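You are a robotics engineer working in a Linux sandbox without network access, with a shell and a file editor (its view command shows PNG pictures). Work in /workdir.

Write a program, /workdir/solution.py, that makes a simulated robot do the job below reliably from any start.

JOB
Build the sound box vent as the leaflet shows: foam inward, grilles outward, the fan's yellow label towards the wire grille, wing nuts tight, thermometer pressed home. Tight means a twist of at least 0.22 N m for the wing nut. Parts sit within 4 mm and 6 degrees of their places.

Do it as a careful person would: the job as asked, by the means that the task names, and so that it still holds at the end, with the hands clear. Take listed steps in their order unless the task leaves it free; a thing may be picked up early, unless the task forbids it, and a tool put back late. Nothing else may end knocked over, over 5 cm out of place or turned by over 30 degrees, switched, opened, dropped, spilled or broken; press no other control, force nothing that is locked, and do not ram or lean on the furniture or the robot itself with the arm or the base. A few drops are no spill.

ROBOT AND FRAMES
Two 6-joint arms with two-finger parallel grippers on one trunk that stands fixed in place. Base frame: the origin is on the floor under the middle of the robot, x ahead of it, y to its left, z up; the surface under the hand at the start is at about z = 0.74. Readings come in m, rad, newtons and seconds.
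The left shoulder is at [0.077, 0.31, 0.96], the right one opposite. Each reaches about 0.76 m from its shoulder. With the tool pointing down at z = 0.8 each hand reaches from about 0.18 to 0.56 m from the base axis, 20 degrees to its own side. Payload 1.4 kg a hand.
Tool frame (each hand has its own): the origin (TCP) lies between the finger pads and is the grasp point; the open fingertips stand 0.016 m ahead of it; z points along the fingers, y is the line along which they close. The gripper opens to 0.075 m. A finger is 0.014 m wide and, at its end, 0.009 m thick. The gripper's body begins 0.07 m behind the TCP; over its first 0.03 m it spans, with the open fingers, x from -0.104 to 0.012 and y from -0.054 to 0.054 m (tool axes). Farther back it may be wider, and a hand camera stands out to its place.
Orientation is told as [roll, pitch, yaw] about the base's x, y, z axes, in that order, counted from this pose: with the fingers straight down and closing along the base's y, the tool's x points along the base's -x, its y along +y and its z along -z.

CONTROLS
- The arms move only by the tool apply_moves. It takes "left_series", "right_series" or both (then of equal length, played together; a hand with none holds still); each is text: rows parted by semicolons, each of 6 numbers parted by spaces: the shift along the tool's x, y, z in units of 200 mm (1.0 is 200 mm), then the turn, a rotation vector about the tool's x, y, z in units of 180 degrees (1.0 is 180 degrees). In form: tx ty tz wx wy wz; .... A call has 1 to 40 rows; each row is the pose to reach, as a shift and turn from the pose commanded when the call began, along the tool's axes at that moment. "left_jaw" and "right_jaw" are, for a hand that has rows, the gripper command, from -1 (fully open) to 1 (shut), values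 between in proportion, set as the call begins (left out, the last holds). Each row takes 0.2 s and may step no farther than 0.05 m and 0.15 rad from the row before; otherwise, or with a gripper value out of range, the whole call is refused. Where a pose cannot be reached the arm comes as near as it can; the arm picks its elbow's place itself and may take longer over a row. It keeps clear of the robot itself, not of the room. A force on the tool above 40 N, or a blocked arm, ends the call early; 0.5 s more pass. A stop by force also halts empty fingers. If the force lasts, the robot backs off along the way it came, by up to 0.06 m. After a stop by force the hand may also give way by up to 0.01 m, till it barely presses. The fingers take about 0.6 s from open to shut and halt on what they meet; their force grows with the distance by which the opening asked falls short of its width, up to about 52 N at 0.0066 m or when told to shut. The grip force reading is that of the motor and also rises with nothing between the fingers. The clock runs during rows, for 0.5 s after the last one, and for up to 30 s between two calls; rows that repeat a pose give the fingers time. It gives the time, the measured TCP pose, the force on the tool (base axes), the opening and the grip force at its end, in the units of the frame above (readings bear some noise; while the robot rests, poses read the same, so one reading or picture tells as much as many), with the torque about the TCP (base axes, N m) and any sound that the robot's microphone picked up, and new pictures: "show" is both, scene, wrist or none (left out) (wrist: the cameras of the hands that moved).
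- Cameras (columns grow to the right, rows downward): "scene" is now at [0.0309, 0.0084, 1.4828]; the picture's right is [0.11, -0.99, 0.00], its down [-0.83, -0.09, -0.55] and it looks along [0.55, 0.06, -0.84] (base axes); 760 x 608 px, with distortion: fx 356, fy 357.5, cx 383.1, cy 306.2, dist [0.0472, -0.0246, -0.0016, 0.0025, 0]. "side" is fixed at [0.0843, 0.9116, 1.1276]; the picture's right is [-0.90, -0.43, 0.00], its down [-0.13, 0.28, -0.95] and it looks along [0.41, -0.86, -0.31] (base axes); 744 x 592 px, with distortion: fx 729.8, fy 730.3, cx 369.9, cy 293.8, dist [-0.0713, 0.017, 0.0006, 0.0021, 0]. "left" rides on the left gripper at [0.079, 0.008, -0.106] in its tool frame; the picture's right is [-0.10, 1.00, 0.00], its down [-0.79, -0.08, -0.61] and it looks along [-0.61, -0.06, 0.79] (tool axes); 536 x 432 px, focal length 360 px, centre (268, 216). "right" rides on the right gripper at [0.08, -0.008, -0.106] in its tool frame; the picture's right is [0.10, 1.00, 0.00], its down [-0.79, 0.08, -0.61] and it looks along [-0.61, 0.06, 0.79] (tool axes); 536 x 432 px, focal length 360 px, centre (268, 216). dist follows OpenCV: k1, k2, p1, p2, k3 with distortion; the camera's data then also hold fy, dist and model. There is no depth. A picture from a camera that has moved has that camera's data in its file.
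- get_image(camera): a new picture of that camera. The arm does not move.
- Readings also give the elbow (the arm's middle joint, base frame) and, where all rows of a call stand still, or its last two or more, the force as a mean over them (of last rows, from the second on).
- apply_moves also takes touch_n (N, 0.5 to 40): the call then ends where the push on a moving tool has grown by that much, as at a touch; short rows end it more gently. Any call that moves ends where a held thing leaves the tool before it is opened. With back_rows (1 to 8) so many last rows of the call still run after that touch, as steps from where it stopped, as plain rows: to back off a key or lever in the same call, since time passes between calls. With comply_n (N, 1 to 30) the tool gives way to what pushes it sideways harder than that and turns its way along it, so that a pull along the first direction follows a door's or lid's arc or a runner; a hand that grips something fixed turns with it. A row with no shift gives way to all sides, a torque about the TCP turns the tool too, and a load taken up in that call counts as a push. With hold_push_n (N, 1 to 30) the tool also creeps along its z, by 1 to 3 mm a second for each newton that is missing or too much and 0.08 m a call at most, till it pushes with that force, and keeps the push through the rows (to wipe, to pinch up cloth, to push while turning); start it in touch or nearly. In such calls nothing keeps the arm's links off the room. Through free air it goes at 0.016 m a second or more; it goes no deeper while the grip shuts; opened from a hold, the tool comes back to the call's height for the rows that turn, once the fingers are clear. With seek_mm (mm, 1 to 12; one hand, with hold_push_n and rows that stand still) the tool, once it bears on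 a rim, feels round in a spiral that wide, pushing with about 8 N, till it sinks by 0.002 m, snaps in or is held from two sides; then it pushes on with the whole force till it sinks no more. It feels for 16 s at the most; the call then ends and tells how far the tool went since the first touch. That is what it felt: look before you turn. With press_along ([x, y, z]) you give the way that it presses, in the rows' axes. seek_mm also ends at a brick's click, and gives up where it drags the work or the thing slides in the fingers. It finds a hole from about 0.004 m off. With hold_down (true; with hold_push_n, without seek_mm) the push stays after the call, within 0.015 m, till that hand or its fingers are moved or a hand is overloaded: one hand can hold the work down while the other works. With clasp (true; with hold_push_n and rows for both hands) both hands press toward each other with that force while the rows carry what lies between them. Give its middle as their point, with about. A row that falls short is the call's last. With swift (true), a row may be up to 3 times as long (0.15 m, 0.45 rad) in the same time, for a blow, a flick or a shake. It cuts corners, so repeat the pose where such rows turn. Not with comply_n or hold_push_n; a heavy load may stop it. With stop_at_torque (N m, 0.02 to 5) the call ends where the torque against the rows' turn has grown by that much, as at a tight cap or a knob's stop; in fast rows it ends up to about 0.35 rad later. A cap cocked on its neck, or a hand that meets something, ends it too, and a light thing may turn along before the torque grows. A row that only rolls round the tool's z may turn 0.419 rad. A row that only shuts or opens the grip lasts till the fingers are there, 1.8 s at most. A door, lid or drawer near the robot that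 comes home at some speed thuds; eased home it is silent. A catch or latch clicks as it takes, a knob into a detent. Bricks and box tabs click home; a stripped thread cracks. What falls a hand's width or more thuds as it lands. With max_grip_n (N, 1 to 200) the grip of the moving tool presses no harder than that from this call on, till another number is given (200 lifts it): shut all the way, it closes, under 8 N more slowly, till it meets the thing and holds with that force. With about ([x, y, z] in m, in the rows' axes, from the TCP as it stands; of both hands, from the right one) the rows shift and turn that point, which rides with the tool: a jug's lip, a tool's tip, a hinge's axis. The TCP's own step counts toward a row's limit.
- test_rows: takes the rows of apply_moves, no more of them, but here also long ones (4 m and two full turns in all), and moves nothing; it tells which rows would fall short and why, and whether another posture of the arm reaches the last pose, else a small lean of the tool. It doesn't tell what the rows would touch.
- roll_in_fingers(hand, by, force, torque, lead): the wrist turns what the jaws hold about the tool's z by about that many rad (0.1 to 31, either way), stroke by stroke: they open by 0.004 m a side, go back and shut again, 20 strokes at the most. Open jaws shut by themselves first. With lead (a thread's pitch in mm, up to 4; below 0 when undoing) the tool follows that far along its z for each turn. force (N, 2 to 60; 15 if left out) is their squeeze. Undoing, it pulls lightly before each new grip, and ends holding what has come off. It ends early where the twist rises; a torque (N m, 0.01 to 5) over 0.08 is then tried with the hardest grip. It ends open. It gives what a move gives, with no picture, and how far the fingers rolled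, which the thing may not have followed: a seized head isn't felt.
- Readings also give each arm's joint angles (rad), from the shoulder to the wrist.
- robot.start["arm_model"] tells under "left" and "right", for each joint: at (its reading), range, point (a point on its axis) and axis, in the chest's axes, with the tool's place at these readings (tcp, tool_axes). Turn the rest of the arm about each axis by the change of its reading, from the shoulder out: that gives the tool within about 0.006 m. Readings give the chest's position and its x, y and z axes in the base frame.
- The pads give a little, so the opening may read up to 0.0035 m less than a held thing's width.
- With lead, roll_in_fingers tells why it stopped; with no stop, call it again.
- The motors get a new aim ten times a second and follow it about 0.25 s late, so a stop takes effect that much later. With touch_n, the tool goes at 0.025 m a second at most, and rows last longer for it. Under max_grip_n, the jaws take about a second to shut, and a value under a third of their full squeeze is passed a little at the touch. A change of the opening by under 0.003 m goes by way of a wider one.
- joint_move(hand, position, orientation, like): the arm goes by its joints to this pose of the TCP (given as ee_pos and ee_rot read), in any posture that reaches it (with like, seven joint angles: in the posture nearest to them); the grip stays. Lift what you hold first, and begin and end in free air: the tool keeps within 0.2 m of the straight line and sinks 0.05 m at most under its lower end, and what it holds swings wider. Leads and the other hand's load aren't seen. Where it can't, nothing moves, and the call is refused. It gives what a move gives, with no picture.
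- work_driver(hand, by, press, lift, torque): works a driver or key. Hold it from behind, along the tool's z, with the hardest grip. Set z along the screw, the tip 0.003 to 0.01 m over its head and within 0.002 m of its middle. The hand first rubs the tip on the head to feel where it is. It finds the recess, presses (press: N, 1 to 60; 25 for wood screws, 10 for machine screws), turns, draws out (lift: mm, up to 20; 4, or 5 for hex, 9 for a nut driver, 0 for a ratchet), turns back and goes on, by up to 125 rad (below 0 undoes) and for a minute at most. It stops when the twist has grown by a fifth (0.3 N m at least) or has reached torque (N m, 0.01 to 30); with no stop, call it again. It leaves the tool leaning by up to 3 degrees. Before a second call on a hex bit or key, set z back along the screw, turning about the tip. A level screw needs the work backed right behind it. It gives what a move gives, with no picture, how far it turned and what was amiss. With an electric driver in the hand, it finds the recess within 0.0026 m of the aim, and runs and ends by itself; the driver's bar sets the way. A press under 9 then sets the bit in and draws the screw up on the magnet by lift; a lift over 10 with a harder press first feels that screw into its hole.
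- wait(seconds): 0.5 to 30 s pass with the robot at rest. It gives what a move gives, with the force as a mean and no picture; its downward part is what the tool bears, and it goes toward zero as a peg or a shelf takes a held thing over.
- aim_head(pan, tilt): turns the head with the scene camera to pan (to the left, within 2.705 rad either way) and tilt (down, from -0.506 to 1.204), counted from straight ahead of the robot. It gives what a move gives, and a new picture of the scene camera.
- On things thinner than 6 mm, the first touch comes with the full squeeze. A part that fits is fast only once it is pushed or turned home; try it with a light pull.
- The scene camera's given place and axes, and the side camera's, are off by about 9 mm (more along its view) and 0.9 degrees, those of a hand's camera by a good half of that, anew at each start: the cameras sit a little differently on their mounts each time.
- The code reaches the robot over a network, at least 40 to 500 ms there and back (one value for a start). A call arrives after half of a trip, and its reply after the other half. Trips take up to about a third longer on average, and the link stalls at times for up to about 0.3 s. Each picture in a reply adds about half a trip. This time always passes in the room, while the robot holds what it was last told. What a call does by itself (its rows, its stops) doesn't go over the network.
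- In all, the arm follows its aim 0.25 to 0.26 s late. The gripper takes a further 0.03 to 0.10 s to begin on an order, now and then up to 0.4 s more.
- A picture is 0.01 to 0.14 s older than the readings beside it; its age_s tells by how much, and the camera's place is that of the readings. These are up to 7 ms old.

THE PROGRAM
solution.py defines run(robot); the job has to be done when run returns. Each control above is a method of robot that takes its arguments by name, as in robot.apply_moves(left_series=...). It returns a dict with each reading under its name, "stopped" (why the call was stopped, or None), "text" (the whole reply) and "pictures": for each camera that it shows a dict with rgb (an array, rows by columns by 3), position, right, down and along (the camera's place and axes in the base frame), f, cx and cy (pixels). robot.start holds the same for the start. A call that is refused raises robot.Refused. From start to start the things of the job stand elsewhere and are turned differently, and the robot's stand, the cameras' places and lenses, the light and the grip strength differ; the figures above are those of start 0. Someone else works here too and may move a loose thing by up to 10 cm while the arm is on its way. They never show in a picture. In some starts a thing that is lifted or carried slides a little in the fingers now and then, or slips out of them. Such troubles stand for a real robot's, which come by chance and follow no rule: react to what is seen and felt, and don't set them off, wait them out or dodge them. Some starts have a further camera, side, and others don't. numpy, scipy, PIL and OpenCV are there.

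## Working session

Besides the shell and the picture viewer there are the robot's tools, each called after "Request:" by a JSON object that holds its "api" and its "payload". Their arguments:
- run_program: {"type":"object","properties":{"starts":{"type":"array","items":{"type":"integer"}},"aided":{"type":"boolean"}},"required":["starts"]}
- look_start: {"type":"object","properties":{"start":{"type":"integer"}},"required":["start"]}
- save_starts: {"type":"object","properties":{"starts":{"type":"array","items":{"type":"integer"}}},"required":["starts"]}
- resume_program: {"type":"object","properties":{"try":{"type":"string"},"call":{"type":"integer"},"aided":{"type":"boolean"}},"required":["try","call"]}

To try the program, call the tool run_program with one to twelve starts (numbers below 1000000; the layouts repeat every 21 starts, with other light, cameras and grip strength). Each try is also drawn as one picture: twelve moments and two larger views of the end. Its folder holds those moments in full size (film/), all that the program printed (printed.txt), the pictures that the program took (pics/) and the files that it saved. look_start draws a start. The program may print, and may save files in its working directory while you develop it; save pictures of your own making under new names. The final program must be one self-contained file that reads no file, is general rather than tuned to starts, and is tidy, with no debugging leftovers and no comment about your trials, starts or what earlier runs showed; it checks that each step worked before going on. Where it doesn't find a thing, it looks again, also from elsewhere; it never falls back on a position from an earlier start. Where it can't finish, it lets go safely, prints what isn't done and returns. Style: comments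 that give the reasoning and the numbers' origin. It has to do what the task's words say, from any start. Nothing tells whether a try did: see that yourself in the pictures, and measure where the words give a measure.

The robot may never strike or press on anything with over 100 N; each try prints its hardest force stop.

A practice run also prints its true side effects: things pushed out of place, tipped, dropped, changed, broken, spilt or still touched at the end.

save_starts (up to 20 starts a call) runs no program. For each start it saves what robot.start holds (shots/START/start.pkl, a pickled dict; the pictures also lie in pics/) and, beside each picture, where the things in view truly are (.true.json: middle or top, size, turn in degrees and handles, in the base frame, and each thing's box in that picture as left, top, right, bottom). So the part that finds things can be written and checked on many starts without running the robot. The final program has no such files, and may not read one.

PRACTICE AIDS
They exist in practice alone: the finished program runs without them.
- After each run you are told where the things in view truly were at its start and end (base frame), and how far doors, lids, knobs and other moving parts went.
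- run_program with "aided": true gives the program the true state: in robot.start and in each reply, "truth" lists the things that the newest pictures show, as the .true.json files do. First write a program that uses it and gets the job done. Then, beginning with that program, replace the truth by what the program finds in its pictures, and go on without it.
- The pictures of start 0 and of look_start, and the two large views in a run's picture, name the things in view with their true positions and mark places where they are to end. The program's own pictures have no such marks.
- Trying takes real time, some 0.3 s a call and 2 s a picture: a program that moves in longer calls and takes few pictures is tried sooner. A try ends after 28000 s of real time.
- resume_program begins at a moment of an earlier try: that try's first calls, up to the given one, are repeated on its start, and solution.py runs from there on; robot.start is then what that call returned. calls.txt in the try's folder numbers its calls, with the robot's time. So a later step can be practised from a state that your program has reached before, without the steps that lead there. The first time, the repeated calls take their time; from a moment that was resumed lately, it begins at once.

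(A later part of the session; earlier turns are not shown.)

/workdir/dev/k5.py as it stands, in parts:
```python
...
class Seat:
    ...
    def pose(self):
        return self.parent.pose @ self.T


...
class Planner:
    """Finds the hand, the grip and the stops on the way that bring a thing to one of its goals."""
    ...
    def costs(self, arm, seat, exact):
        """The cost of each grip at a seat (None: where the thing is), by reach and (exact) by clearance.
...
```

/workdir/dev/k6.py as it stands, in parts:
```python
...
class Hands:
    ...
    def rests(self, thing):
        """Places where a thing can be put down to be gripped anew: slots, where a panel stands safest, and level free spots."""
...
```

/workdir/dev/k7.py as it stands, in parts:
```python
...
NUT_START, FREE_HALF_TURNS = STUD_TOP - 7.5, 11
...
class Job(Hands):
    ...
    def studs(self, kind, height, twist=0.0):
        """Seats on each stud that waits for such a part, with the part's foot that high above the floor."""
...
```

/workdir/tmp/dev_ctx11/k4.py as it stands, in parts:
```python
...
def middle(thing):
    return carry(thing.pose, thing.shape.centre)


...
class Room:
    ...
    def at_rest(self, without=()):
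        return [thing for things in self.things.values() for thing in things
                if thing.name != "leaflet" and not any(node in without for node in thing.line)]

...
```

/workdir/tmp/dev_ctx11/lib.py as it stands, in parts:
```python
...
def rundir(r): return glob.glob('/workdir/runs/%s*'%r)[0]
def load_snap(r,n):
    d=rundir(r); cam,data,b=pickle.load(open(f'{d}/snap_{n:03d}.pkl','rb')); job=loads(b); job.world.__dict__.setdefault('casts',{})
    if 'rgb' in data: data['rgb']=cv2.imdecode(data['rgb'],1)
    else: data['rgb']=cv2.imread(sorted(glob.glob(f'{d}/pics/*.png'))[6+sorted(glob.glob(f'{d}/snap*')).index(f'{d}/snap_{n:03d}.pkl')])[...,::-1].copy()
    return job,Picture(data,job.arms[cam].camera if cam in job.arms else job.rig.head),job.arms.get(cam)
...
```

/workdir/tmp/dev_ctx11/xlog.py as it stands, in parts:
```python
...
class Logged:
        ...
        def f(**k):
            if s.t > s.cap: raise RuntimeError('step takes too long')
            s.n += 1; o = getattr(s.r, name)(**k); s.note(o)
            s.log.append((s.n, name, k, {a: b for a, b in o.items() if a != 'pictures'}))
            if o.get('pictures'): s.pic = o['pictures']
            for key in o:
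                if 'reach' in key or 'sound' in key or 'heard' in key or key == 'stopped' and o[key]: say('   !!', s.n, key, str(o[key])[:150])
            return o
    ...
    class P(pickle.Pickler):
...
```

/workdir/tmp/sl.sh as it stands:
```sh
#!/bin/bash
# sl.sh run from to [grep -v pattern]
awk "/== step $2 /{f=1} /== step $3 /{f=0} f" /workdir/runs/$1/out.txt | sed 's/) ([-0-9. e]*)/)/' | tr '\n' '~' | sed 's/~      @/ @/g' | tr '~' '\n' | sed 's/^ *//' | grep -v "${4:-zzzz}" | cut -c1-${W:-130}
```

```bash
cd /workdir; export OMP_NUM_THREADS=1 OPENBLAS_NUM_THREADS=1; cat > tmp/g1.py <<'E'
exec(open('/workdir/dev/lib.py').read())
L={n:(name,k,o) for n,name,k,o in pickle.load(open('/workdir/runs/033_start239/log.pkl','rb'))}
for n in (293,294,295,296,297,298,299):
    o=L[n][2]
    if 'right_ee_pos' in o: print(n,L[n][0],o['right_ee_pos'],o['right_joint angles'],o['stopped'])
d=rundir('033_start234'); ns=sorted(int(f[-7:-4]) for f in glob.glob(d+'/snap*')); print([n for n in ns if 595<n<700 or 795<n<815])
job,pic,arm=load_snap('033_start234',max(n for n in ns if n<=807))
for k in('buffer','nut'):
    for t in job.room.things[k]: print(k,t.parent and t.parent.name,t.T[:3,3]*1e3)
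goals=job.studs('nut',NUT_START,-math.pi); print(len(goals),goals[0].pose[:3,3]); nut=job.room.things['nut'][3]; P=Planner(job.room,nut)
for a in P.arms:
    print(a.name,'pick',[np.isfinite(P.costs(a,None,e)).sum() for e in(0,1)],'seat',[sum(np.isfinite(P.costs(a,s,e)).sum() for s in goals) for e in(0,1)])
print(len(job.rests(nut)))
for t in job.room.at_rest():
    if t.name in('thermometer','nut'): print(t.name,middle(t))
E
python tmp/g1.py; W=125 tmp/sl.sh 033_start234 22 25 "@" | grep -v "loosened" | awk 'NR<=95' | cut -c1-118
```

```text
293 apply_moves [0.247, -0.4761, 1.022] [-0.733, 0.026, 0.0, 1.618, 1.4, 1.543, -0.237] None
294 apply_moves [0.2469, -0.4761, 1.022] [-0.733, 0.026, 0.0, 1.618, 1.4, 1.543, -0.237] None
295 apply_moves [0.247, -0.4761, 1.0217] [-0.733, 0.026, 0.0, 1.62, 1.398, 1.545, -0.236] stopped in row 7 (left hand): the held thing left the tool; the commanded pose is now the measured one
296 apply_moves [0.247, -0.4761, 1.0217] [-0.733, 0.026, 0.0, 1.62, 1.398, 1.545, -0.236] None
297 apply_moves [0.247, -0.4761, 1.0217] [-0.733, 0.026, 0.0, 1.62, 1.398, 1.545, -0.236] None
298 joint_move [0.247, -0.4761, 1.0217] [-0.733, 0.026, 0.0, 1.62, 1.398, 1.545, -0.236] None
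299 apply_moves [0.247, -0.4761, 1.0217] [-0.733, 0.026, 0.0, 1.62, 1.398, 1.545, -0.236] None
[600, 603, 611, 619, 634, 651, 665, 695, 698, 807, 811, 813]
buffer floor [138.03 -73.37  94.21]
buffer floor [-138.28  -73.54   94.01]
buffer floor [137.91  73.96  94.33]
buffer floor [-138.34   73.5    94.13]
nut floor [137.99 -73.66 103.11]
nut floor [-138.21  -73.12  103.07]
nut None [456.15 239.16 860.68]
nut tray [-14.92 -82.66  -0.03]
36 [0.46 0.24 0.87]
left pick [np.int64(0), np.int64(0)] seat [np.int64(24), np.int64(20)]
right pick [np.int64(9), np.int64(9)] seat [np.int64(0), np.int64(0)]
274
nut [ 0.32 -0.04  0.87]
nut [0.31 0.23 0.87]
nut [0.46 0.24 0.87]
nut [ 0.39 -0.3   0.79]
thermometer [ 0.53 -0.3   0.77]
== step 22 (2) call 862 cpu 352.70 t 2208.30
confirm nut 1 0.76 1270.62 0.97 [0.6 -0.4 -0.0] [-0.0 0.1 0.2]
width 0.0132 0.014 grip off [-0.1 0.1 1.1] [0.3 0.1 -0.2]
twist 10 156.74 155.95 2223.10 [-0.4 -0.5 -0.5] 0.53 0 [1.7 -1.0 1.3] [9.0 -13.0 5.0] 13.20
twist 10 180.00 179.22 2226.80 [0.4 -1.6 -0.2] 0.13 0 [1.3 1.2 -1.9] [-2.0 -26.0 6.0] 13.20
twist 10 0 4.34 2230.10 [2.0 3.3 1.2] -1.52 0 [2.8 -1.2 -0.5] [-5.0 -1.0 2.0] 55.90
twist 11 60.00 59.42 2242.60 [1.1 -3.7 1.0] -0.06554 0 [-2.7 -0.4 -0.1] [5.0 2.0 8.0] 13.10
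twist 11 120.00 119.32 2250.50 [3.4 -1.6 0.8] -0.22 0 [2.9 -0.4 0.6] [7.0 -16.0 5.0] 13.10
twist 11 180.00 178.81 2259.20 [6.0 -3.1 1.3] -1.01 0 [5.1 1.5 0.7] [3.0 5.0 12.0] 13.10
twist 11 0 4.47 2262.70 [2.5 2.9 1.4] -0.69 0 [4.4 -1.0 -0.6] [-1.0 1.0 -3.0] 55.00
!! 877 stopped stopped in row 38 (left hand): the torque grew by the amount asked; the commanded pose is now the measu
twist 12 60.00 57.93 2277.00 [1.4 -2.9 1.0] 0.38 0 [0.1 -0.6 -0.4] [4.0 3.0 2.0] 12.50
twist 12 59.93 58.08 2278.10 [1.4 -2.5 0.8] 0.57 0 [-4.9 -0.8 0.2] [-2.0 -10.0 19.0] 12.50
twist 12 61.93 59.40 2279.20 [1.3 -2.4 0.7] 0.66 0 [-3.8 -0.2 0.0] [-6.0 -6.0 28.0] 12.50
twist 12 63.93 61.41 2280.20 [1.0 -2.8 0.7] 0.68 0 [-0.7 0.3 -0.1] [-10.0 17.0 28.0] 12.50
twist 12 65.93 63.29 2281.30 [1.4 -2.2 0.9] 0.43 0 [-3.2 -0.5 0.9] [-1.0 -15.0 30.0] 12.50
twist 12 67.93 65.45 2282.40 [1.3 -2.9 0.6] 0.76 0 [-1.1 -0.6 -4.4] [14.0 13.0 32.0] 12.50
twist 12 69.93 67.10 2283.50 [1.1 -2.6 0.6] 0.85 0 [-2.1 -1.4 -3.6] [-6.0 14.0 30.0] 12.50
twist 12 71.93 69.14 2284.60 [1.2 -2.8 0.5] 0.84 0 [-2.8 0.0 -5.9] [9.0 4.0 33.0] 12.50
twist 12 73.93 70.98 2285.60 [1.2 -2.7 0.6] 0.83 0 [-2.4 -1.0 -5.9] [4.0 11.0 30.0] 12.50
twist 12 75.93 72.91 2286.70 [1.3 -2.8 0.8] 0.62 0 [-4.4 -0.5 0.1] [14.0 -3.0 37.0] 12.50
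twist 12 77.93 74.60 2287.80 [1.3 -2.3 0.8] 0.61 0 [-3.2 -1.1 -4.4] [0.0 7.0 40.0] 12.50
twist 12 79.93 76.84 2289.00 [1.5 -2.7 1.0] 0.39 0 [-4.4 -0.1 -0.4] [13.0 -7.0 40.0] 12.50
twist 12 81.93 78.54 2290.10 [1.4 -2.3 0.8] 0.58 0 [-2.1 -0.4 -2.7] [-7.0 1.0 37.0] 12.50
twist 12 83.93 80.46 2291.10 [1.5 -2.6 0.9] 0.47 0 [-4.4 -0.5 -0.2] [19.0 0.0 43.0] 12.50
tight 12 83.93 0.43
wings 1.69 (0.58 1171.20 1393.95) [-0.4 -0.2 0.9] [0.2 -0.3 27.4]
== step 23 (1) call 894 cpu 355.81 t 2295.30
confirm nut 1 0.84 1076.53 0.97 [0.3 0.3 0.0] [-0.0 0.0 -0.2]
width 0.0136 0.014 grip off [-0.5 0.3 -0.9] [-0.1 -0.0 0.1]
twist 10 157.09 156.30 2308.30 [-0.1 -0.1 -0.2] 0.15 0 [3.7 -1.4 -0.2] [-3.0 2.0 9.0] 13.60
twist 10 180.00 178.63 2312.00 [1.2 0.8 2.5] -1.75 0 [1.9 0.0 0.3] [4.0 -19.0 11.0] 13.60
twist 10 0 1.45 2315.80 [1.1 4.4 0.3] 0.11 0 [1.7 0.2 0.2] [1.0 5.0 -4.0] 56.00
twist 11 60.00 57.76 2326.90 [0.8 -6.1 -9.2] 8.60 0 [-1.2 0.8 3.6] [5.0 3.0 11.0] 2.50
TROUBLE the fingers have lost the nut 904
wings 2.95 (0.78 1684.97 990.83) [0.0 -0.7 -0.2] [0.1 -0.5 3.0]
confirm nut 1 0.83 1062.76 0.98 [0.0 -0.7 0.0] [0.2 0.1 0.2]
width 0.0133 0.014 grip off [0.4 -0.3 0.3] [-0.0 -0.2 0.0]
twist 11 58.98 58.27 2345.20 [0.4 -0.5 -0.1] 0.34 0 [-3.1 -2.0 -0.1] [16.0 -11.0 11.0] 13.30
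twist 11 118.98 117.96 2353.40 [4.8 1.3 -1.9] 3.79 0 [-0.5 0.2 -0.6] [15.0 -17.0 15.0] 13.30
twist 11 178.98 177.27 2366.10 [9.1 -1.6 2.6] 1.60 0 [-0.4 3.3 -2.7] [7.0 -31.0 9.0] 13.20
twist 11 180.00 178.32 2367.20 [8.6 -2.2 2.8] 1.25 0 [0.4 1.4 -2.4] [13.0 -35.0 3.0] 13.20
twist 11 0 0.73 2370.90 [-0.1 0.7 -2.9] 2.61 0 [1.1 0.7 1.0] [4.0 3.0 -4.0] 56.30
!! 921 stopped stopped in row 8 (left hand): the held thing left the tool; the commanded pose is now the measured one
TROUBLE stopped in row 8 (left hand): the held thing left the tool; the commanded pose is now the measured one 921
wings 3.02 (0.81 1760.87 1056.68) [-0.6 -0.3 -0.1] [0.2 0.0 -1.6]
confirm nut 1 0.79 1076.05 0.97 [-0.5 -0.1 0.0] [0.2 0.1 -0.3]
width 0.0135 0.014 grip off [-1.4 -0.5 0.1] [0.1 -0.2 0.4]
twist 12 3.65 3.44 2412.10 [0.9 0.6 -0.4] 0.75 0 [-2.4 -2.2 -1.1] [11.0 -7.0 16.0] 13.50
twist 12 63.65 61.30 2425.20 [5.6 0.2 -6.7] 8.46 0 [-1.8 0.5 2.9] [10.0 20.0 23.0] 12.70
twist 12 65.65 63.18 2426.30 [5.5 0.2 -6.7] 8.46 0 [-2.2 -0.1 2.6] [18.0 17.0 26.0] 12.70
twist 12 67.65 65.57 2427.30 [6.0 0.2 -7.0] 8.94 0 [-2.6 -0.5 3.1] [23.0 2.0 23.0] 12.70
twist 12 69.65 67.59 2428.40 [6.2 0.1 -7.2] 9.14 0 [-2.3 0.2 2.9] [13.0 18.0 23.0] 12.70
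twist 12 71.65 69.36 2429.50 [6.2 0.2 -7.2] 9.18 0 [-0.7 0.3 5.6] [22.0 6.0 20.0] 12.70
twist 12 73.65 71.37 2430.60 [6.2 -0.2 -7.3] 9.27 0 [-1.6 0.4 4.4] [6.0 21.0 27.0] 12.70
twist 12 75.65 73.81 2431.70 [6.3 -0.3 -7.5] 9.48 0 [-3.3 0.8 4.0] [10.0 -12.0 25.0] 12.70
twist 12 77.65 75.58 2432.70 [6.7 0.0 -7.4] 9.56 0 [-2.5 -0.1 3.5] [27.0 -17.0 26.0] 12.70
twist 12 79.65 77.64 2433.80 [6.8 0.1 -7.4] 9.66 0 [-1.6 0.9 4.9] [9.0 2.0 24.0] 12.80
twist 12 81.65 78.84 2434.90 [7.1 0.2 -7.4] 9.73 0 [-0.8 -0.1 5.0] [16.0 14.0 28.0] 12.80
twist 12 83.65 81.68 2435.90 [6.6 -0.2 -7.8] 9.93 0 [-3.9 -0.2 4.1] [25.0 -22.0 30.0] 12.80
twist 12 85.65 82.55 2437.10 [7.1 0.3 -7.6] 9.97 0 [3.5 0.8 7.1] [28.0 8.0 34.0] 12.80
twist 12 87.65 85.57 2438.20 [6.9 -0.2 -7.9] 10.10 0 [-4.0 0.5 3.2] [16.0 -22.0 30.0] 12.80
twist 12 89.65 86.59 2439.30 [7.7 0.4 -7.6] 10.20 0 [1.8 0.1 7.3] [23.0 9.0 35.0] 12.80
twist 12 91.65 89.48 2440.40 [7.3 -0.5 -7.8] 10.27 0 [-3.7 0.5 3.3] [11.0 -29.0 34.0] 12.80
twist 12 93.65 90.40 2441.40 [7.8 0.1 -7.7] 10.31 0 [3.5 0.5 8.2] [33.0 1.0 35.0] 12.80
twist 12 95.65 92.48 2442.50 [7.9 -0.0 -7.7] 10.37 0 [2.2 1.7 7.1] [17.0 11.0 40.0] 12.70
twist 12 97.65 94.49 2443.60 [8.2 0.0 -7.7] 10.43 0 [1.7 -0.2 7.2] [26.0 8.0 39.0] 12.70
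twist 12 99.65 96.62 2444.70 [8.6 -0.0 -7.3] 10.24 0 [4.3 -1.1 10.0] [31.0 -5.0 34.0] 12.70
twist 12 101.65 99.29 2445.70 [8.2 -0.6 -7.9] 10.65 0 [-3.9 -0.4 3.8] [21.0 -32.0 34.0] 12.70
twist 12 103.65 100.95 2446.90 [8.7 -0.3 -7.5] 10.49 0 [3.3 -0.4 8.7] [22.0 -5.0 33.0] 12.70
twist 12 105.65 102.71 2448.00 [8.8 -0.4 -7.4] 10.45 0 [3.3 -1.3 7.7] [27.0 3.0 31.0] 12.80
twist 12 107.65 104.88 2449.00 [9.0 -0.4 -7.3] 10.42 0 [2.9 -0.9 8.3] [22.0 2.0 33.0] 12.60
twist 12 109.65 106.97 2450.10 [9.1 -0.6 -7.5] 10.62 0 [3.4 -0.9 8.8] [25.0 0.0 33.0] 12.60
twist 12 111.65 108.76 2451.20 [9.1 -0.7 -7.5] 10.61 0 [0.9 -0.7 6.6] [31.0 -13.0 33.0] 12.60
twist 12 113.65 110.80 2452.20 [9.2 -0.8 -7.4] 10.59 0 [0.7 0.7 6.6] [20.0 -15.0 33.0] 12.80
twist 12 115.65 112.99 2453.30 [9.1 -0.9 -7.3] 10.50 0 [0.6 -0.5 7.1] [26.0 -35.0 35.0] 12.80
twist 12 117.65 114.91 2454.40 [9.2 -0.9 -7.3] 10.62 0 [1.1 -0.1 5.8] [13.0 -27.0 36.0] 12.80
twist 12 119.65 116.67 2455.50 [9.3 -0.9 -7.3] 10.61 0 [1.6 -0.7 6.3] [19.0 -36.0 38.0] 12.80
twist 12 121.65 119.05 2456.50 [9.5 -1.2 -7.3] 10.70 0 [2.1 0.3 7.0] [17.0 -39.0 40.0] 12.80
twist 12 123.65 120.77 2457.60 [9.5 -1.2 -7.3] 10.72 0 [1.8 -0.9 7.5] [14.0 -40.0 47.0] 12.80
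tight 12 123.65 0.47
wings 2.61 (0.69 2526.44 1586.37) [0.4 -0.0 -0.9] [-0.0 -0.0 20.4]
== step 24 (0) call 971 cpu 365.67 t 2461.40
confirm nut 1 0.71 1297.45 0.99 [-0.1 -0.0 0.1] [-0.0 0.0 -0.0]
width 0.0203 0.014 grip off [0.3 -1.5 7.6] [0.8 0.8 0.3]
TROUBLE the fingers did not get the nut 978
wings 2.75 (0.68 2107.09 1143.01) [-1.0 -0.0 -0.3] [0.1 0.1 -0.2]
confirm nut 1 0.73 1278.50 0.98 [-0.7 -0.1 0.0] [0.1 -0.0 0.1]
width 0.0134 0.014 grip off [-0.1 0.0 2.5] [0.2 0.2 0.0]
twist 10 153.90 153.62 2513.40 [-1.3 -0.1 -0.1] 0.06149 0 [3.5 0.7 0.0] [16.0 11.0 9.0] 13.40
twist 10 180.00 179.64 2517.40 [-2.2 0.2 0.6] -0.57 0 [1.7 1.3 -0.5] [9.0 -12.0 5.0] 13.40
twist 10 0 4.14 2520.90 [-0.2 3.9 -1.2] 1.24 0 [1.6 2.6 0.8] [3.0 1.0 -2.0] 56.20
!! 994 stopped stopped in row 1 (right hand): the torque grew by the amount asked; the commanded pose is now the measu
twist 11 60.00 0.13 2522.20 [4.3 2.2 -2.5] 1.67 0 [-0.6 -1.2 0.2] [2.0 -8.0 -2.0] 13.50
twist 11 2.13 1.74 2523.30 [0.3 3.0 -2.0] 1.18 0 [-0.5 -3.3 1.5] [3.0 14.0 6.0] 13.50
```

```bash
cd /workdir; wc dev/k[0-9].py dev/xlog.py; cat dev/k7.py
```

```text
   140    709   4651 dev/k0.py
   519   3843  29089 dev/k1.py
    61    556   3480 dev/k2.py
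   306   2070  16450 dev/k3.py
   278   2168  17053 dev/k4.py
   264   2236  16263 dev/k5.py
   680   4969  41664 dev/k6.py
   296   1921  16141 dev/k7.py
    78    572   4298 dev/xlog.py
  2622  19044 149089 total


PITCH = 0.001
# The job asks for 0.22 N m; the reading holds up to 0.1 N m of the wrist's own friction, and some noise.
# A buffer that is turned along adds about as much again.
TIGHT, BUFFER_DRAG = 0.4, 0.1
# A nut slides 7.5 mm on to its stud before the thread takes, and meets its buffer a little over 12 half turns later.
NUT_START, FREE_HALF_TURNS = STUD_TOP - 7.5, 11


class Winder:
    """A hand that turns one nut clockwise by its hub, in half turns, since the wings repeat so and the wrist has little more."""

    def __init__(self, arm, seat):
        ways = grips("nut").pose
        self.arm, self.nut, self.seat, self.half_turns, self.angle = arm, arm.held, seat, 0, 0.0
        self.grip = Grip(ways[np.abs(ways - inv(self.nut.pose) @ arm.pose).sum((1, 2)).argmin()], 0.014, 0)

    def note(self, sigma):
        """Tell the belief how far down its stud the nut has come, and how it is turned."""
        sunk = (self.half_turns + self.angle / math.pi) * PITCH / 2
        self.nut.put(self.seat.parent, self.seat.T @ flat_pose(0, 0, -sunk, -self.angle), sigma)

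    def begin(self):
        """Start from where the hand has the nut. The way is reckoned in the readings' frame, so that their errors drop out."""
        arm = self.arm
        self.axis = inv(arm.pose) @ pose(self.nut.pose[:3, 3])
        self.start = fk(arm.name, arm.q) @ self.axis @ flat_pose(0, 0, self.half_turns * PITCH / 2, self.angle)
        self.note(SEATED)
        # How far above its first grip the hand is to close, and how far it sags below its aim.
        arm.held, self.higher, self.sag = None, 0.0, 0.0

    def turn_to(self, angle, step, pause=0, **options):
        """After a pause of so many rows, turn the hand in rows of that step, as deep as the thread leads.
        Returns the torque at rest, or None if the turn was stopped."""
        arm, angles = self.arm, np.linspace(self.angle, angle, 1 + max(1, math.ceil(abs(angle - self.angle) / step - 1e-6)))[1:]
        level = self.higher - (self.half_turns + 0.5) * PITCH / 2
        tools = self.start @ flat_pose(0, 0, level + self.sag, -angles) @ inv(self.axis)
        reply = arm.follow([arm.q] * pause + list(ik(arm.name, tools)[0]), learn=False, swift=step > 0.15, **options)
        at = inv(self.start) @ fk(arm.name, arm.q) @ self.axis
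        reached = (1 - yaw_of(at)) % (2 * math.pi) - 1
        say("   twist", self.half_turns, angle / DEG, reached / DEG, reply["t"], gap(tools[-1], fk(arm.name, arm.q))[:3] * 1e3, (at[2, 3] - level) * 1e3, self.higher * 1e3, arm.force, np.array(reply[arm.name + "_wrist_torque"]) * 100, arm.width * 1e3)
        self.angle = reached if reply["stopped"] else angle
        if arm.jaw:
            self.sag = np.clip(self.sag + 0.7 * (level - at[2, 3]), -0.003, 0.005)
        elif not 0.008 < arm.width < 0.023:
            raise Trouble("the fingers have lost the nut")
        return None if reply["stopped"] else reply[arm.name + "_wrist_torque"][2]

    def advance(self, by, step, **options):
        """Turn the nut on; after each half turn the open fingers go back round the wings first."""
        if self.angle > math.pi - 0.01:
            # Fingers that stand wider than the hub have caught the buffer, and turn the nut only by its wings.
            self.higher = np.clip(self.higher + 0.0012 * (self.arm.width > 0.017) - 0.0012 * (self.arm.width < 0.011), -0.0024, 0.0024)
            self.turn_to(0, 0.35, 2, jaw=0.056)
            self.half_turns += 1
            options.update(pause=3, jaw=0)
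        return self.turn_to(min(self.angle + by, math.pi), step, **options)

    def run_down(self):
        while self.half_turns + self.angle / math.pi < FREE_HALF_TURNS - 0.01:
            # A stop may come of a mere jolt; the torque at rest tells.
            if self.advance(math.pi, 0.29, stop_at_torque=0.3) is None and (self.advance(2 * DEG, 0.07) or 0) > 0.2:
                return

    def tighten(self):
        # A stop comes 0.3 s late and the wrist gives 0.18 N m a degree, so the hand turns slowly; since the
        # torque reads true only at rest, it goes on in small steps from the first sign of resistance.
        fine, limit = 1, self.half_turns + 14
        while self.half_turns < limit:
            torque = self.advance(2 * DEG, 0.07) if fine else self.advance(60 * DEG, 0.03, stop_at_torque=0.2)
            if fine and torque is not None and torque > TIGHT + BUFFER_DRAG * (self.arm.width > 0.017):
                say("   tight", self.half_turns, self.angle / DEG, torque)
                return
            fine = 8 if torque is None or torque > 0.2 else max(fine - 1, 0)
        raise Trouble("the nut does not get tight")


class Job(Hands):
    def survey(self):
        for name, arm in self.arms.items():
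            raised = up(max(0, 0.97 - arm.pose[2, 3])) @ arm.pose
            arm.follow([ik(name, raised)[0], ik(name, park_pose(name))[0]], jaw=OPENING)
        self.rig.call("aim_head", pan=0.0, tilt=0.95)
        self.room.survey(self.rig.picture("scene"))
        self.floor, self.lid, self.seated, self.winders = self.room.things["floor"][0], self.room.things["lid"][0], {}, []

    def calibrate(self):
        for name in ("right", "left"):
            arm = self.arms[name]
            for point, far in ((self.floor.pose[:3, 3], 0.34), (self.room.things["tray" if name == "right" else "rack"][0].pose[:3, 3], 0.3)):
                self.view(arm, point, far)
                self.glance(arm)
        self.room.place_table()

    def draw_near(self):
        """The lid can come no nearer than the floor lets it, and a hand can turn a nut only within 0.5 m of its arm's root."""
        def price(T):
            studs = carry(T, np.insert(np.array(STUDS) * MM, 2, 0, axis=1))
            far = np.min([np.linalg.norm((studs - arm_root(hand))[..., :2], axis=-1) for hand in SIDE], 0).max(-1)
            return 40 * T[:, 0, 3] + 120 * np.maximum(far - 0.465, 0) + 5 * np.abs(T[:, 0, 0]) + 10 * np.abs(T[:, 1, 3] - y)

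        for attempt in range(4):
            with contextlib.suppress(Trouble):
                if attempt:
                    self.locate(self.floor)
                x, y = self.floor.pose[:2, 3]
                if x + 0.16 * abs(self.floor.pose[0, 0]) > 0.39:
                    self.drag(self.floor, np.arange(min(x, 0.36), x + 0.001, 0.005), y + np.arange(-5, 6) * 0.01, np.arange(81, 100, 3) * DEG, price)
                return
            self.recover()
        self.locate(self.floor)

    def seats(self, kind, k, both=False):
        x, y, yaw = SEATS[kind][k]
        return [Seat(self.floor, place(x, y, yaw + a), TAB * MM, -0.0065 * (kind == "wall")) for a in ((0, 180) if both else (0,))]

    def panel(self, thing, seats):
        self.bring(thing, seats)
        self.seated[thing] = seats

    def inner(self, kind, k):
        """Of several alike, the nearest goes first, which clears the way to the farther ones."""
        waiting = [thing for thing in self.room.things[kind] if thing not in self.seated]
        thing = min(waiting, key=lambda thing: (thing.parent is None, middle(thing)[0]))
        self.panel(thing, self.seats(kind, k, kind in ("baffle", "filter")))

    def inspect(self):
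        """A panel that was nudged may stay leaning in its slot, by 12 degrees. Look at each, and seat such a one anew."""
        waiting = list(self.seated)
        for look in range(6):
            if not waiting:
                return
            point = np.mean([middle(thing) for thing in waiting[:None if look < 2 else 1]], 0)
            arm = self.arms["left" if (point[1] > 0) == (look % 2 == 0) else "right"]
            self.view(arm, point, 0.3, variety=0.1 * look)
            picture = self.glance(arm)
            for thing in list(waiting):
                saved, seat, shares = self.world.save(), thing.pose, []
                for sigma in (SEATED, spread(1, 2, 7, 2)):
                    self.world.restore(saved)
                    thing.loosen(sigma)
                    shares.append(fit(self.world, picture, [thing], tries=100))
                say("   inspect", thing.name, shares, gap(seat, thing.pose)[:3] * 1e3, gap(seat, thing.pose)[3:] / DEG)
                if shares[1] > max(shares[0] + 0.15, 0.45) and not sits(thing, seat, spread(3.5, 3, 4.5, 5)):
                    self.bring(thing, self.seated[thing])
                    break
                self.world.restore(saved)
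                if shares[0] > 0.4:
                    waiting.remove(thing)

    def wall(self, k):
        self.inspect()
        near = min(self.seats("wall", 0) + self.seats("wall", 1), key=lambda seat: seat.pose[0, 3] * (1 - 2 * k))
        self.panel(self.room.things["wall"][k], [near])

    def close_lid(self):
        self.inspect()
        seat = Seat(self.floor, place(0, 0, 0, TALL), (STUD_TOP - TALL) * MM)
        raked = True
        for attempt in range(8):
            with contextlib.suppress(Trouble):
                if not self.lid.sure:
                    self.locate(self.lid)
                # At full stretch a hand aims badly, so the lid is first drawn near, and a strained grip is taken only in the end.
                arm, grip, _ = Planner(self.room, self.lid).leg([seat], self.rests(self.lid)) or [None] * 3
                say("   elbow", arm and arm.solve(skewed(self.lid, self.lid.pose @ grip.pose, grip.skew))[0][2] / DEG)
                if arm and arm.solve(skewed(self.lid, self.lid.pose @ grip.pose, grip.skew))[0][2] > (42 - 3 * attempt) * DEG:
                    break
                (x, y), self.lid.sure, raked = self.lid.pose[:2, 3], False, not raked
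                if raked or not self.drag(self.lid, np.arange(0.48, x - 0.01, 0.005), y + np.arange(-4, 5) * 0.01, [yaw_of(self.floor.pose)],
                                          lambda T: 40 * T[:, 0, 3] - 10 * np.abs(T[:, 1, 3]), 6):
                    raked = True
                    self.rake(self.lid)
            self.recover()
        self.bring(self.lid, [seat])

    def studs(self, kind, height, twist=0.0):
        """Seats on each stud that waits for such a part, with the part's foot that high above the floor."""
        def bears(part, at):
            return any(thing.parent is self.floor and np.allclose(thing.T[:2, 3] / MM, at, atol=20) for thing in self.room.things[part])

        return [Seat(self.floor, place(*at, yaw, height), (STUD_TOP - height) * MM, twist=twist)
                for at in STUDS if not bears(kind, at) and (kind == "buffer" or bears("buffer", at))
                for yaw in range(0, 360, 20 if twist else 360)]

    def buffer(self, k):
        self.bring(self.room.things["buffer"][k], self.studs("buffer", TALL + LID))

    def nut(self, k):
        """The studs stand outside the walls, so one tight nut alone would lever the lid up: all four go on loosely first."""
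        self.bring(self.room.things["nut"][k], self.studs("nut", NUT_START, -math.pi), self.start_nut)

    def start_nut(self, arm, seat):
        self.lower(arm, seat)
        winder = Winder(arm, seat)
        self.wind(winder, winder.run_down)
        self.winders.append(winder)

    def tighten(self, k):
        self.wind(self.winders[k], self.winders[k].tighten)

    def wind(self, winder, work):
        """Take a nut on its stud, work on it, let go and see that it is there. After trouble, look at it and begin anew."""
        arm, nut = winder.arm, winder.nut
        for attempt in range(4):
            try:
                if attempt:
                    self.recover()
                    self.view(arm, middle(nut), 0.18, variety=0.1)
                    self.read_wings(winder)
                if not arm.held:
                    self.take(arm, nut, winder.grip)
                winder.begin()
                work()
                arm.relax()
                arm.set_jaw(0.056)
                arm.lift(0.035)
                self.floor.loosen(spread(2, 0, 0, 1), True)
                return self.read_wings(winder)
            except Trouble as trouble:
                say("  TROUBLE", trouble, self.rig.robot.n)
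                if attempt == 3:
                    raise

    def read_wings(self, winder):
        """See that a nut is on its stud, and how it is turned."""
        nut, done = winder.nut, winder.half_turns * math.pi + winder.angle
        winder.note(SEATED)
        picture, T = self.glance(winder.arm, nut), nut.pose
        merit = hunt(self.world, picture, nut, T @ flat_pose(0, 0, 0, np.arange(-15, 15) * 6 * DEG), spread(1, 2, 0.5, 4))
        say("   wings", merit, *self.world.note, gap(T, nut.pose)[:3] * 1e3, gap(T, nut.pose)[3:] / DEG)
        snap(self, picture, nut)  # DEV
        there = merit > 0.4 and sits(nut, T, spread(4, 8, 15, 1))
        if there:
            # A half turn that is all but done counts as done, so that the next grip has the whole range before it.
            turns, angle = divmod(done - wrap(yaw_of(inv(T) @ nut.pose), math.pi) + 0.15, math.pi)
            winder.half_turns, winder.angle = int(turns), angle - 0.15
        winder.note(SEATED)
        tell(self, nut)  # DEV
        tell(self, self.lid)  # DEV
        if not there:
            raise Trouble("the nut does not show on its stud")

    def thermometer(self):
        """Stand its stem in the lid's hole, as deep as the grip allows, and push it home with the fingertips."""
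        thing, home = self.room.things["thermometer"][0], place(*PROBE_HOLE, 0, LID)
        self.bring(thing, [Seat(self.lid, place(*PROBE_HOLE, yaw, LID + out), (30 - out) * MM, cost=out / 10)
                           for out in (8, 18) for yaw in range(0, 360, 30)])
        thing.loosen(spread(0, 5, 0, 0))
        tips = self.lid.pose @ home @ up(0.0098) @ np.array([tip_pinch(heading(a), tilt) for a in range(0, 360, 20) for tilt in (0, 12, 24)])
        for push in (0.015, 0.028, 0.04):
            options = [(strain(np.minimum(*arm.solve(up(np.array([[-push], [0.04]])) @ tips)[1])) - 3 * tips[:, 2, 2] * -1, arm) for arm in self.arms.values()]
            cost, arm = min(options, key=lambda option: option[0].min())
            grip = inv(self.lid.pose) @ tips[cost.argmin()]
            arm.jaw = 0.002
            self.travel(arm, up(0.04) @ self.lid.pose @ grip)
            self.glance(arm, thing)
            arm.home_in(up(0.025) @ self.lid.pose @ grip, 0.002, tries=2)
            arm.glide(up(-push) @ self.lid.pose @ grip, step=0.005, learn=False)
            say("   pushed", gap(self.lid.pose @ grip, arm.pose)[:3] * 1e3, arm.force)
            arm.relax()
            arm.lift(0.04)
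            thing.put(self.lid, home, spread(0.5, 4, 1, 0))
            self.view(arm, middle(thing), 0.2, [1, 0, -0.7])
            self.sight(arm, thing)
            say("   lies", thing.T[:3, 3] * 1e3)
            if thing.T[2, 3] - home[2, 3] < 0.0025:
                return
        raise Trouble("the thermometer does not go home")

    def steps(self):
        """The leaflet's steps in their order, as (what it brings about, what to call)."""
        def each(name, step, order):
            return [(f"{name} {n + 1} of {len(order)}", functools.partial(step, k)) for n, k in enumerate(order)]

        return [("parts found", self.survey), ("cameras matched", self.calibrate), ("floor set ready", self.draw_near),
                *each("baffle", functools.partial(self.inner, "baffle"), (2, 1, 0)),
                *[(kind, functools.partial(self.inner, kind, 0)) for kind in ("fan", "filter", "louvre", "grille")],
                *each("side wall", self.wall, (0, 1)), ("lid", self.close_lid), *each("buffer", self.buffer, range(4)),
                *each("wing nut started", self.nut, range(4)), *each("wing nut tight", self.tighten, (3, 2, 1, 0, 3, 2)),
                ("thermometer", self.thermometer)]


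def run(robot):
    job = Job(robot)
    steps = job.steps()
    try:
        while steps:
            steps[0][1]()
            steps.pop(0)
        print("The vent is built.")
    except (Trouble, robot.Refused) as trouble:
        print(f"Stopped: {trouble}. Not done: {', '.join(name for name, _ in steps)}.")
    finally:
        job.give_up()
```

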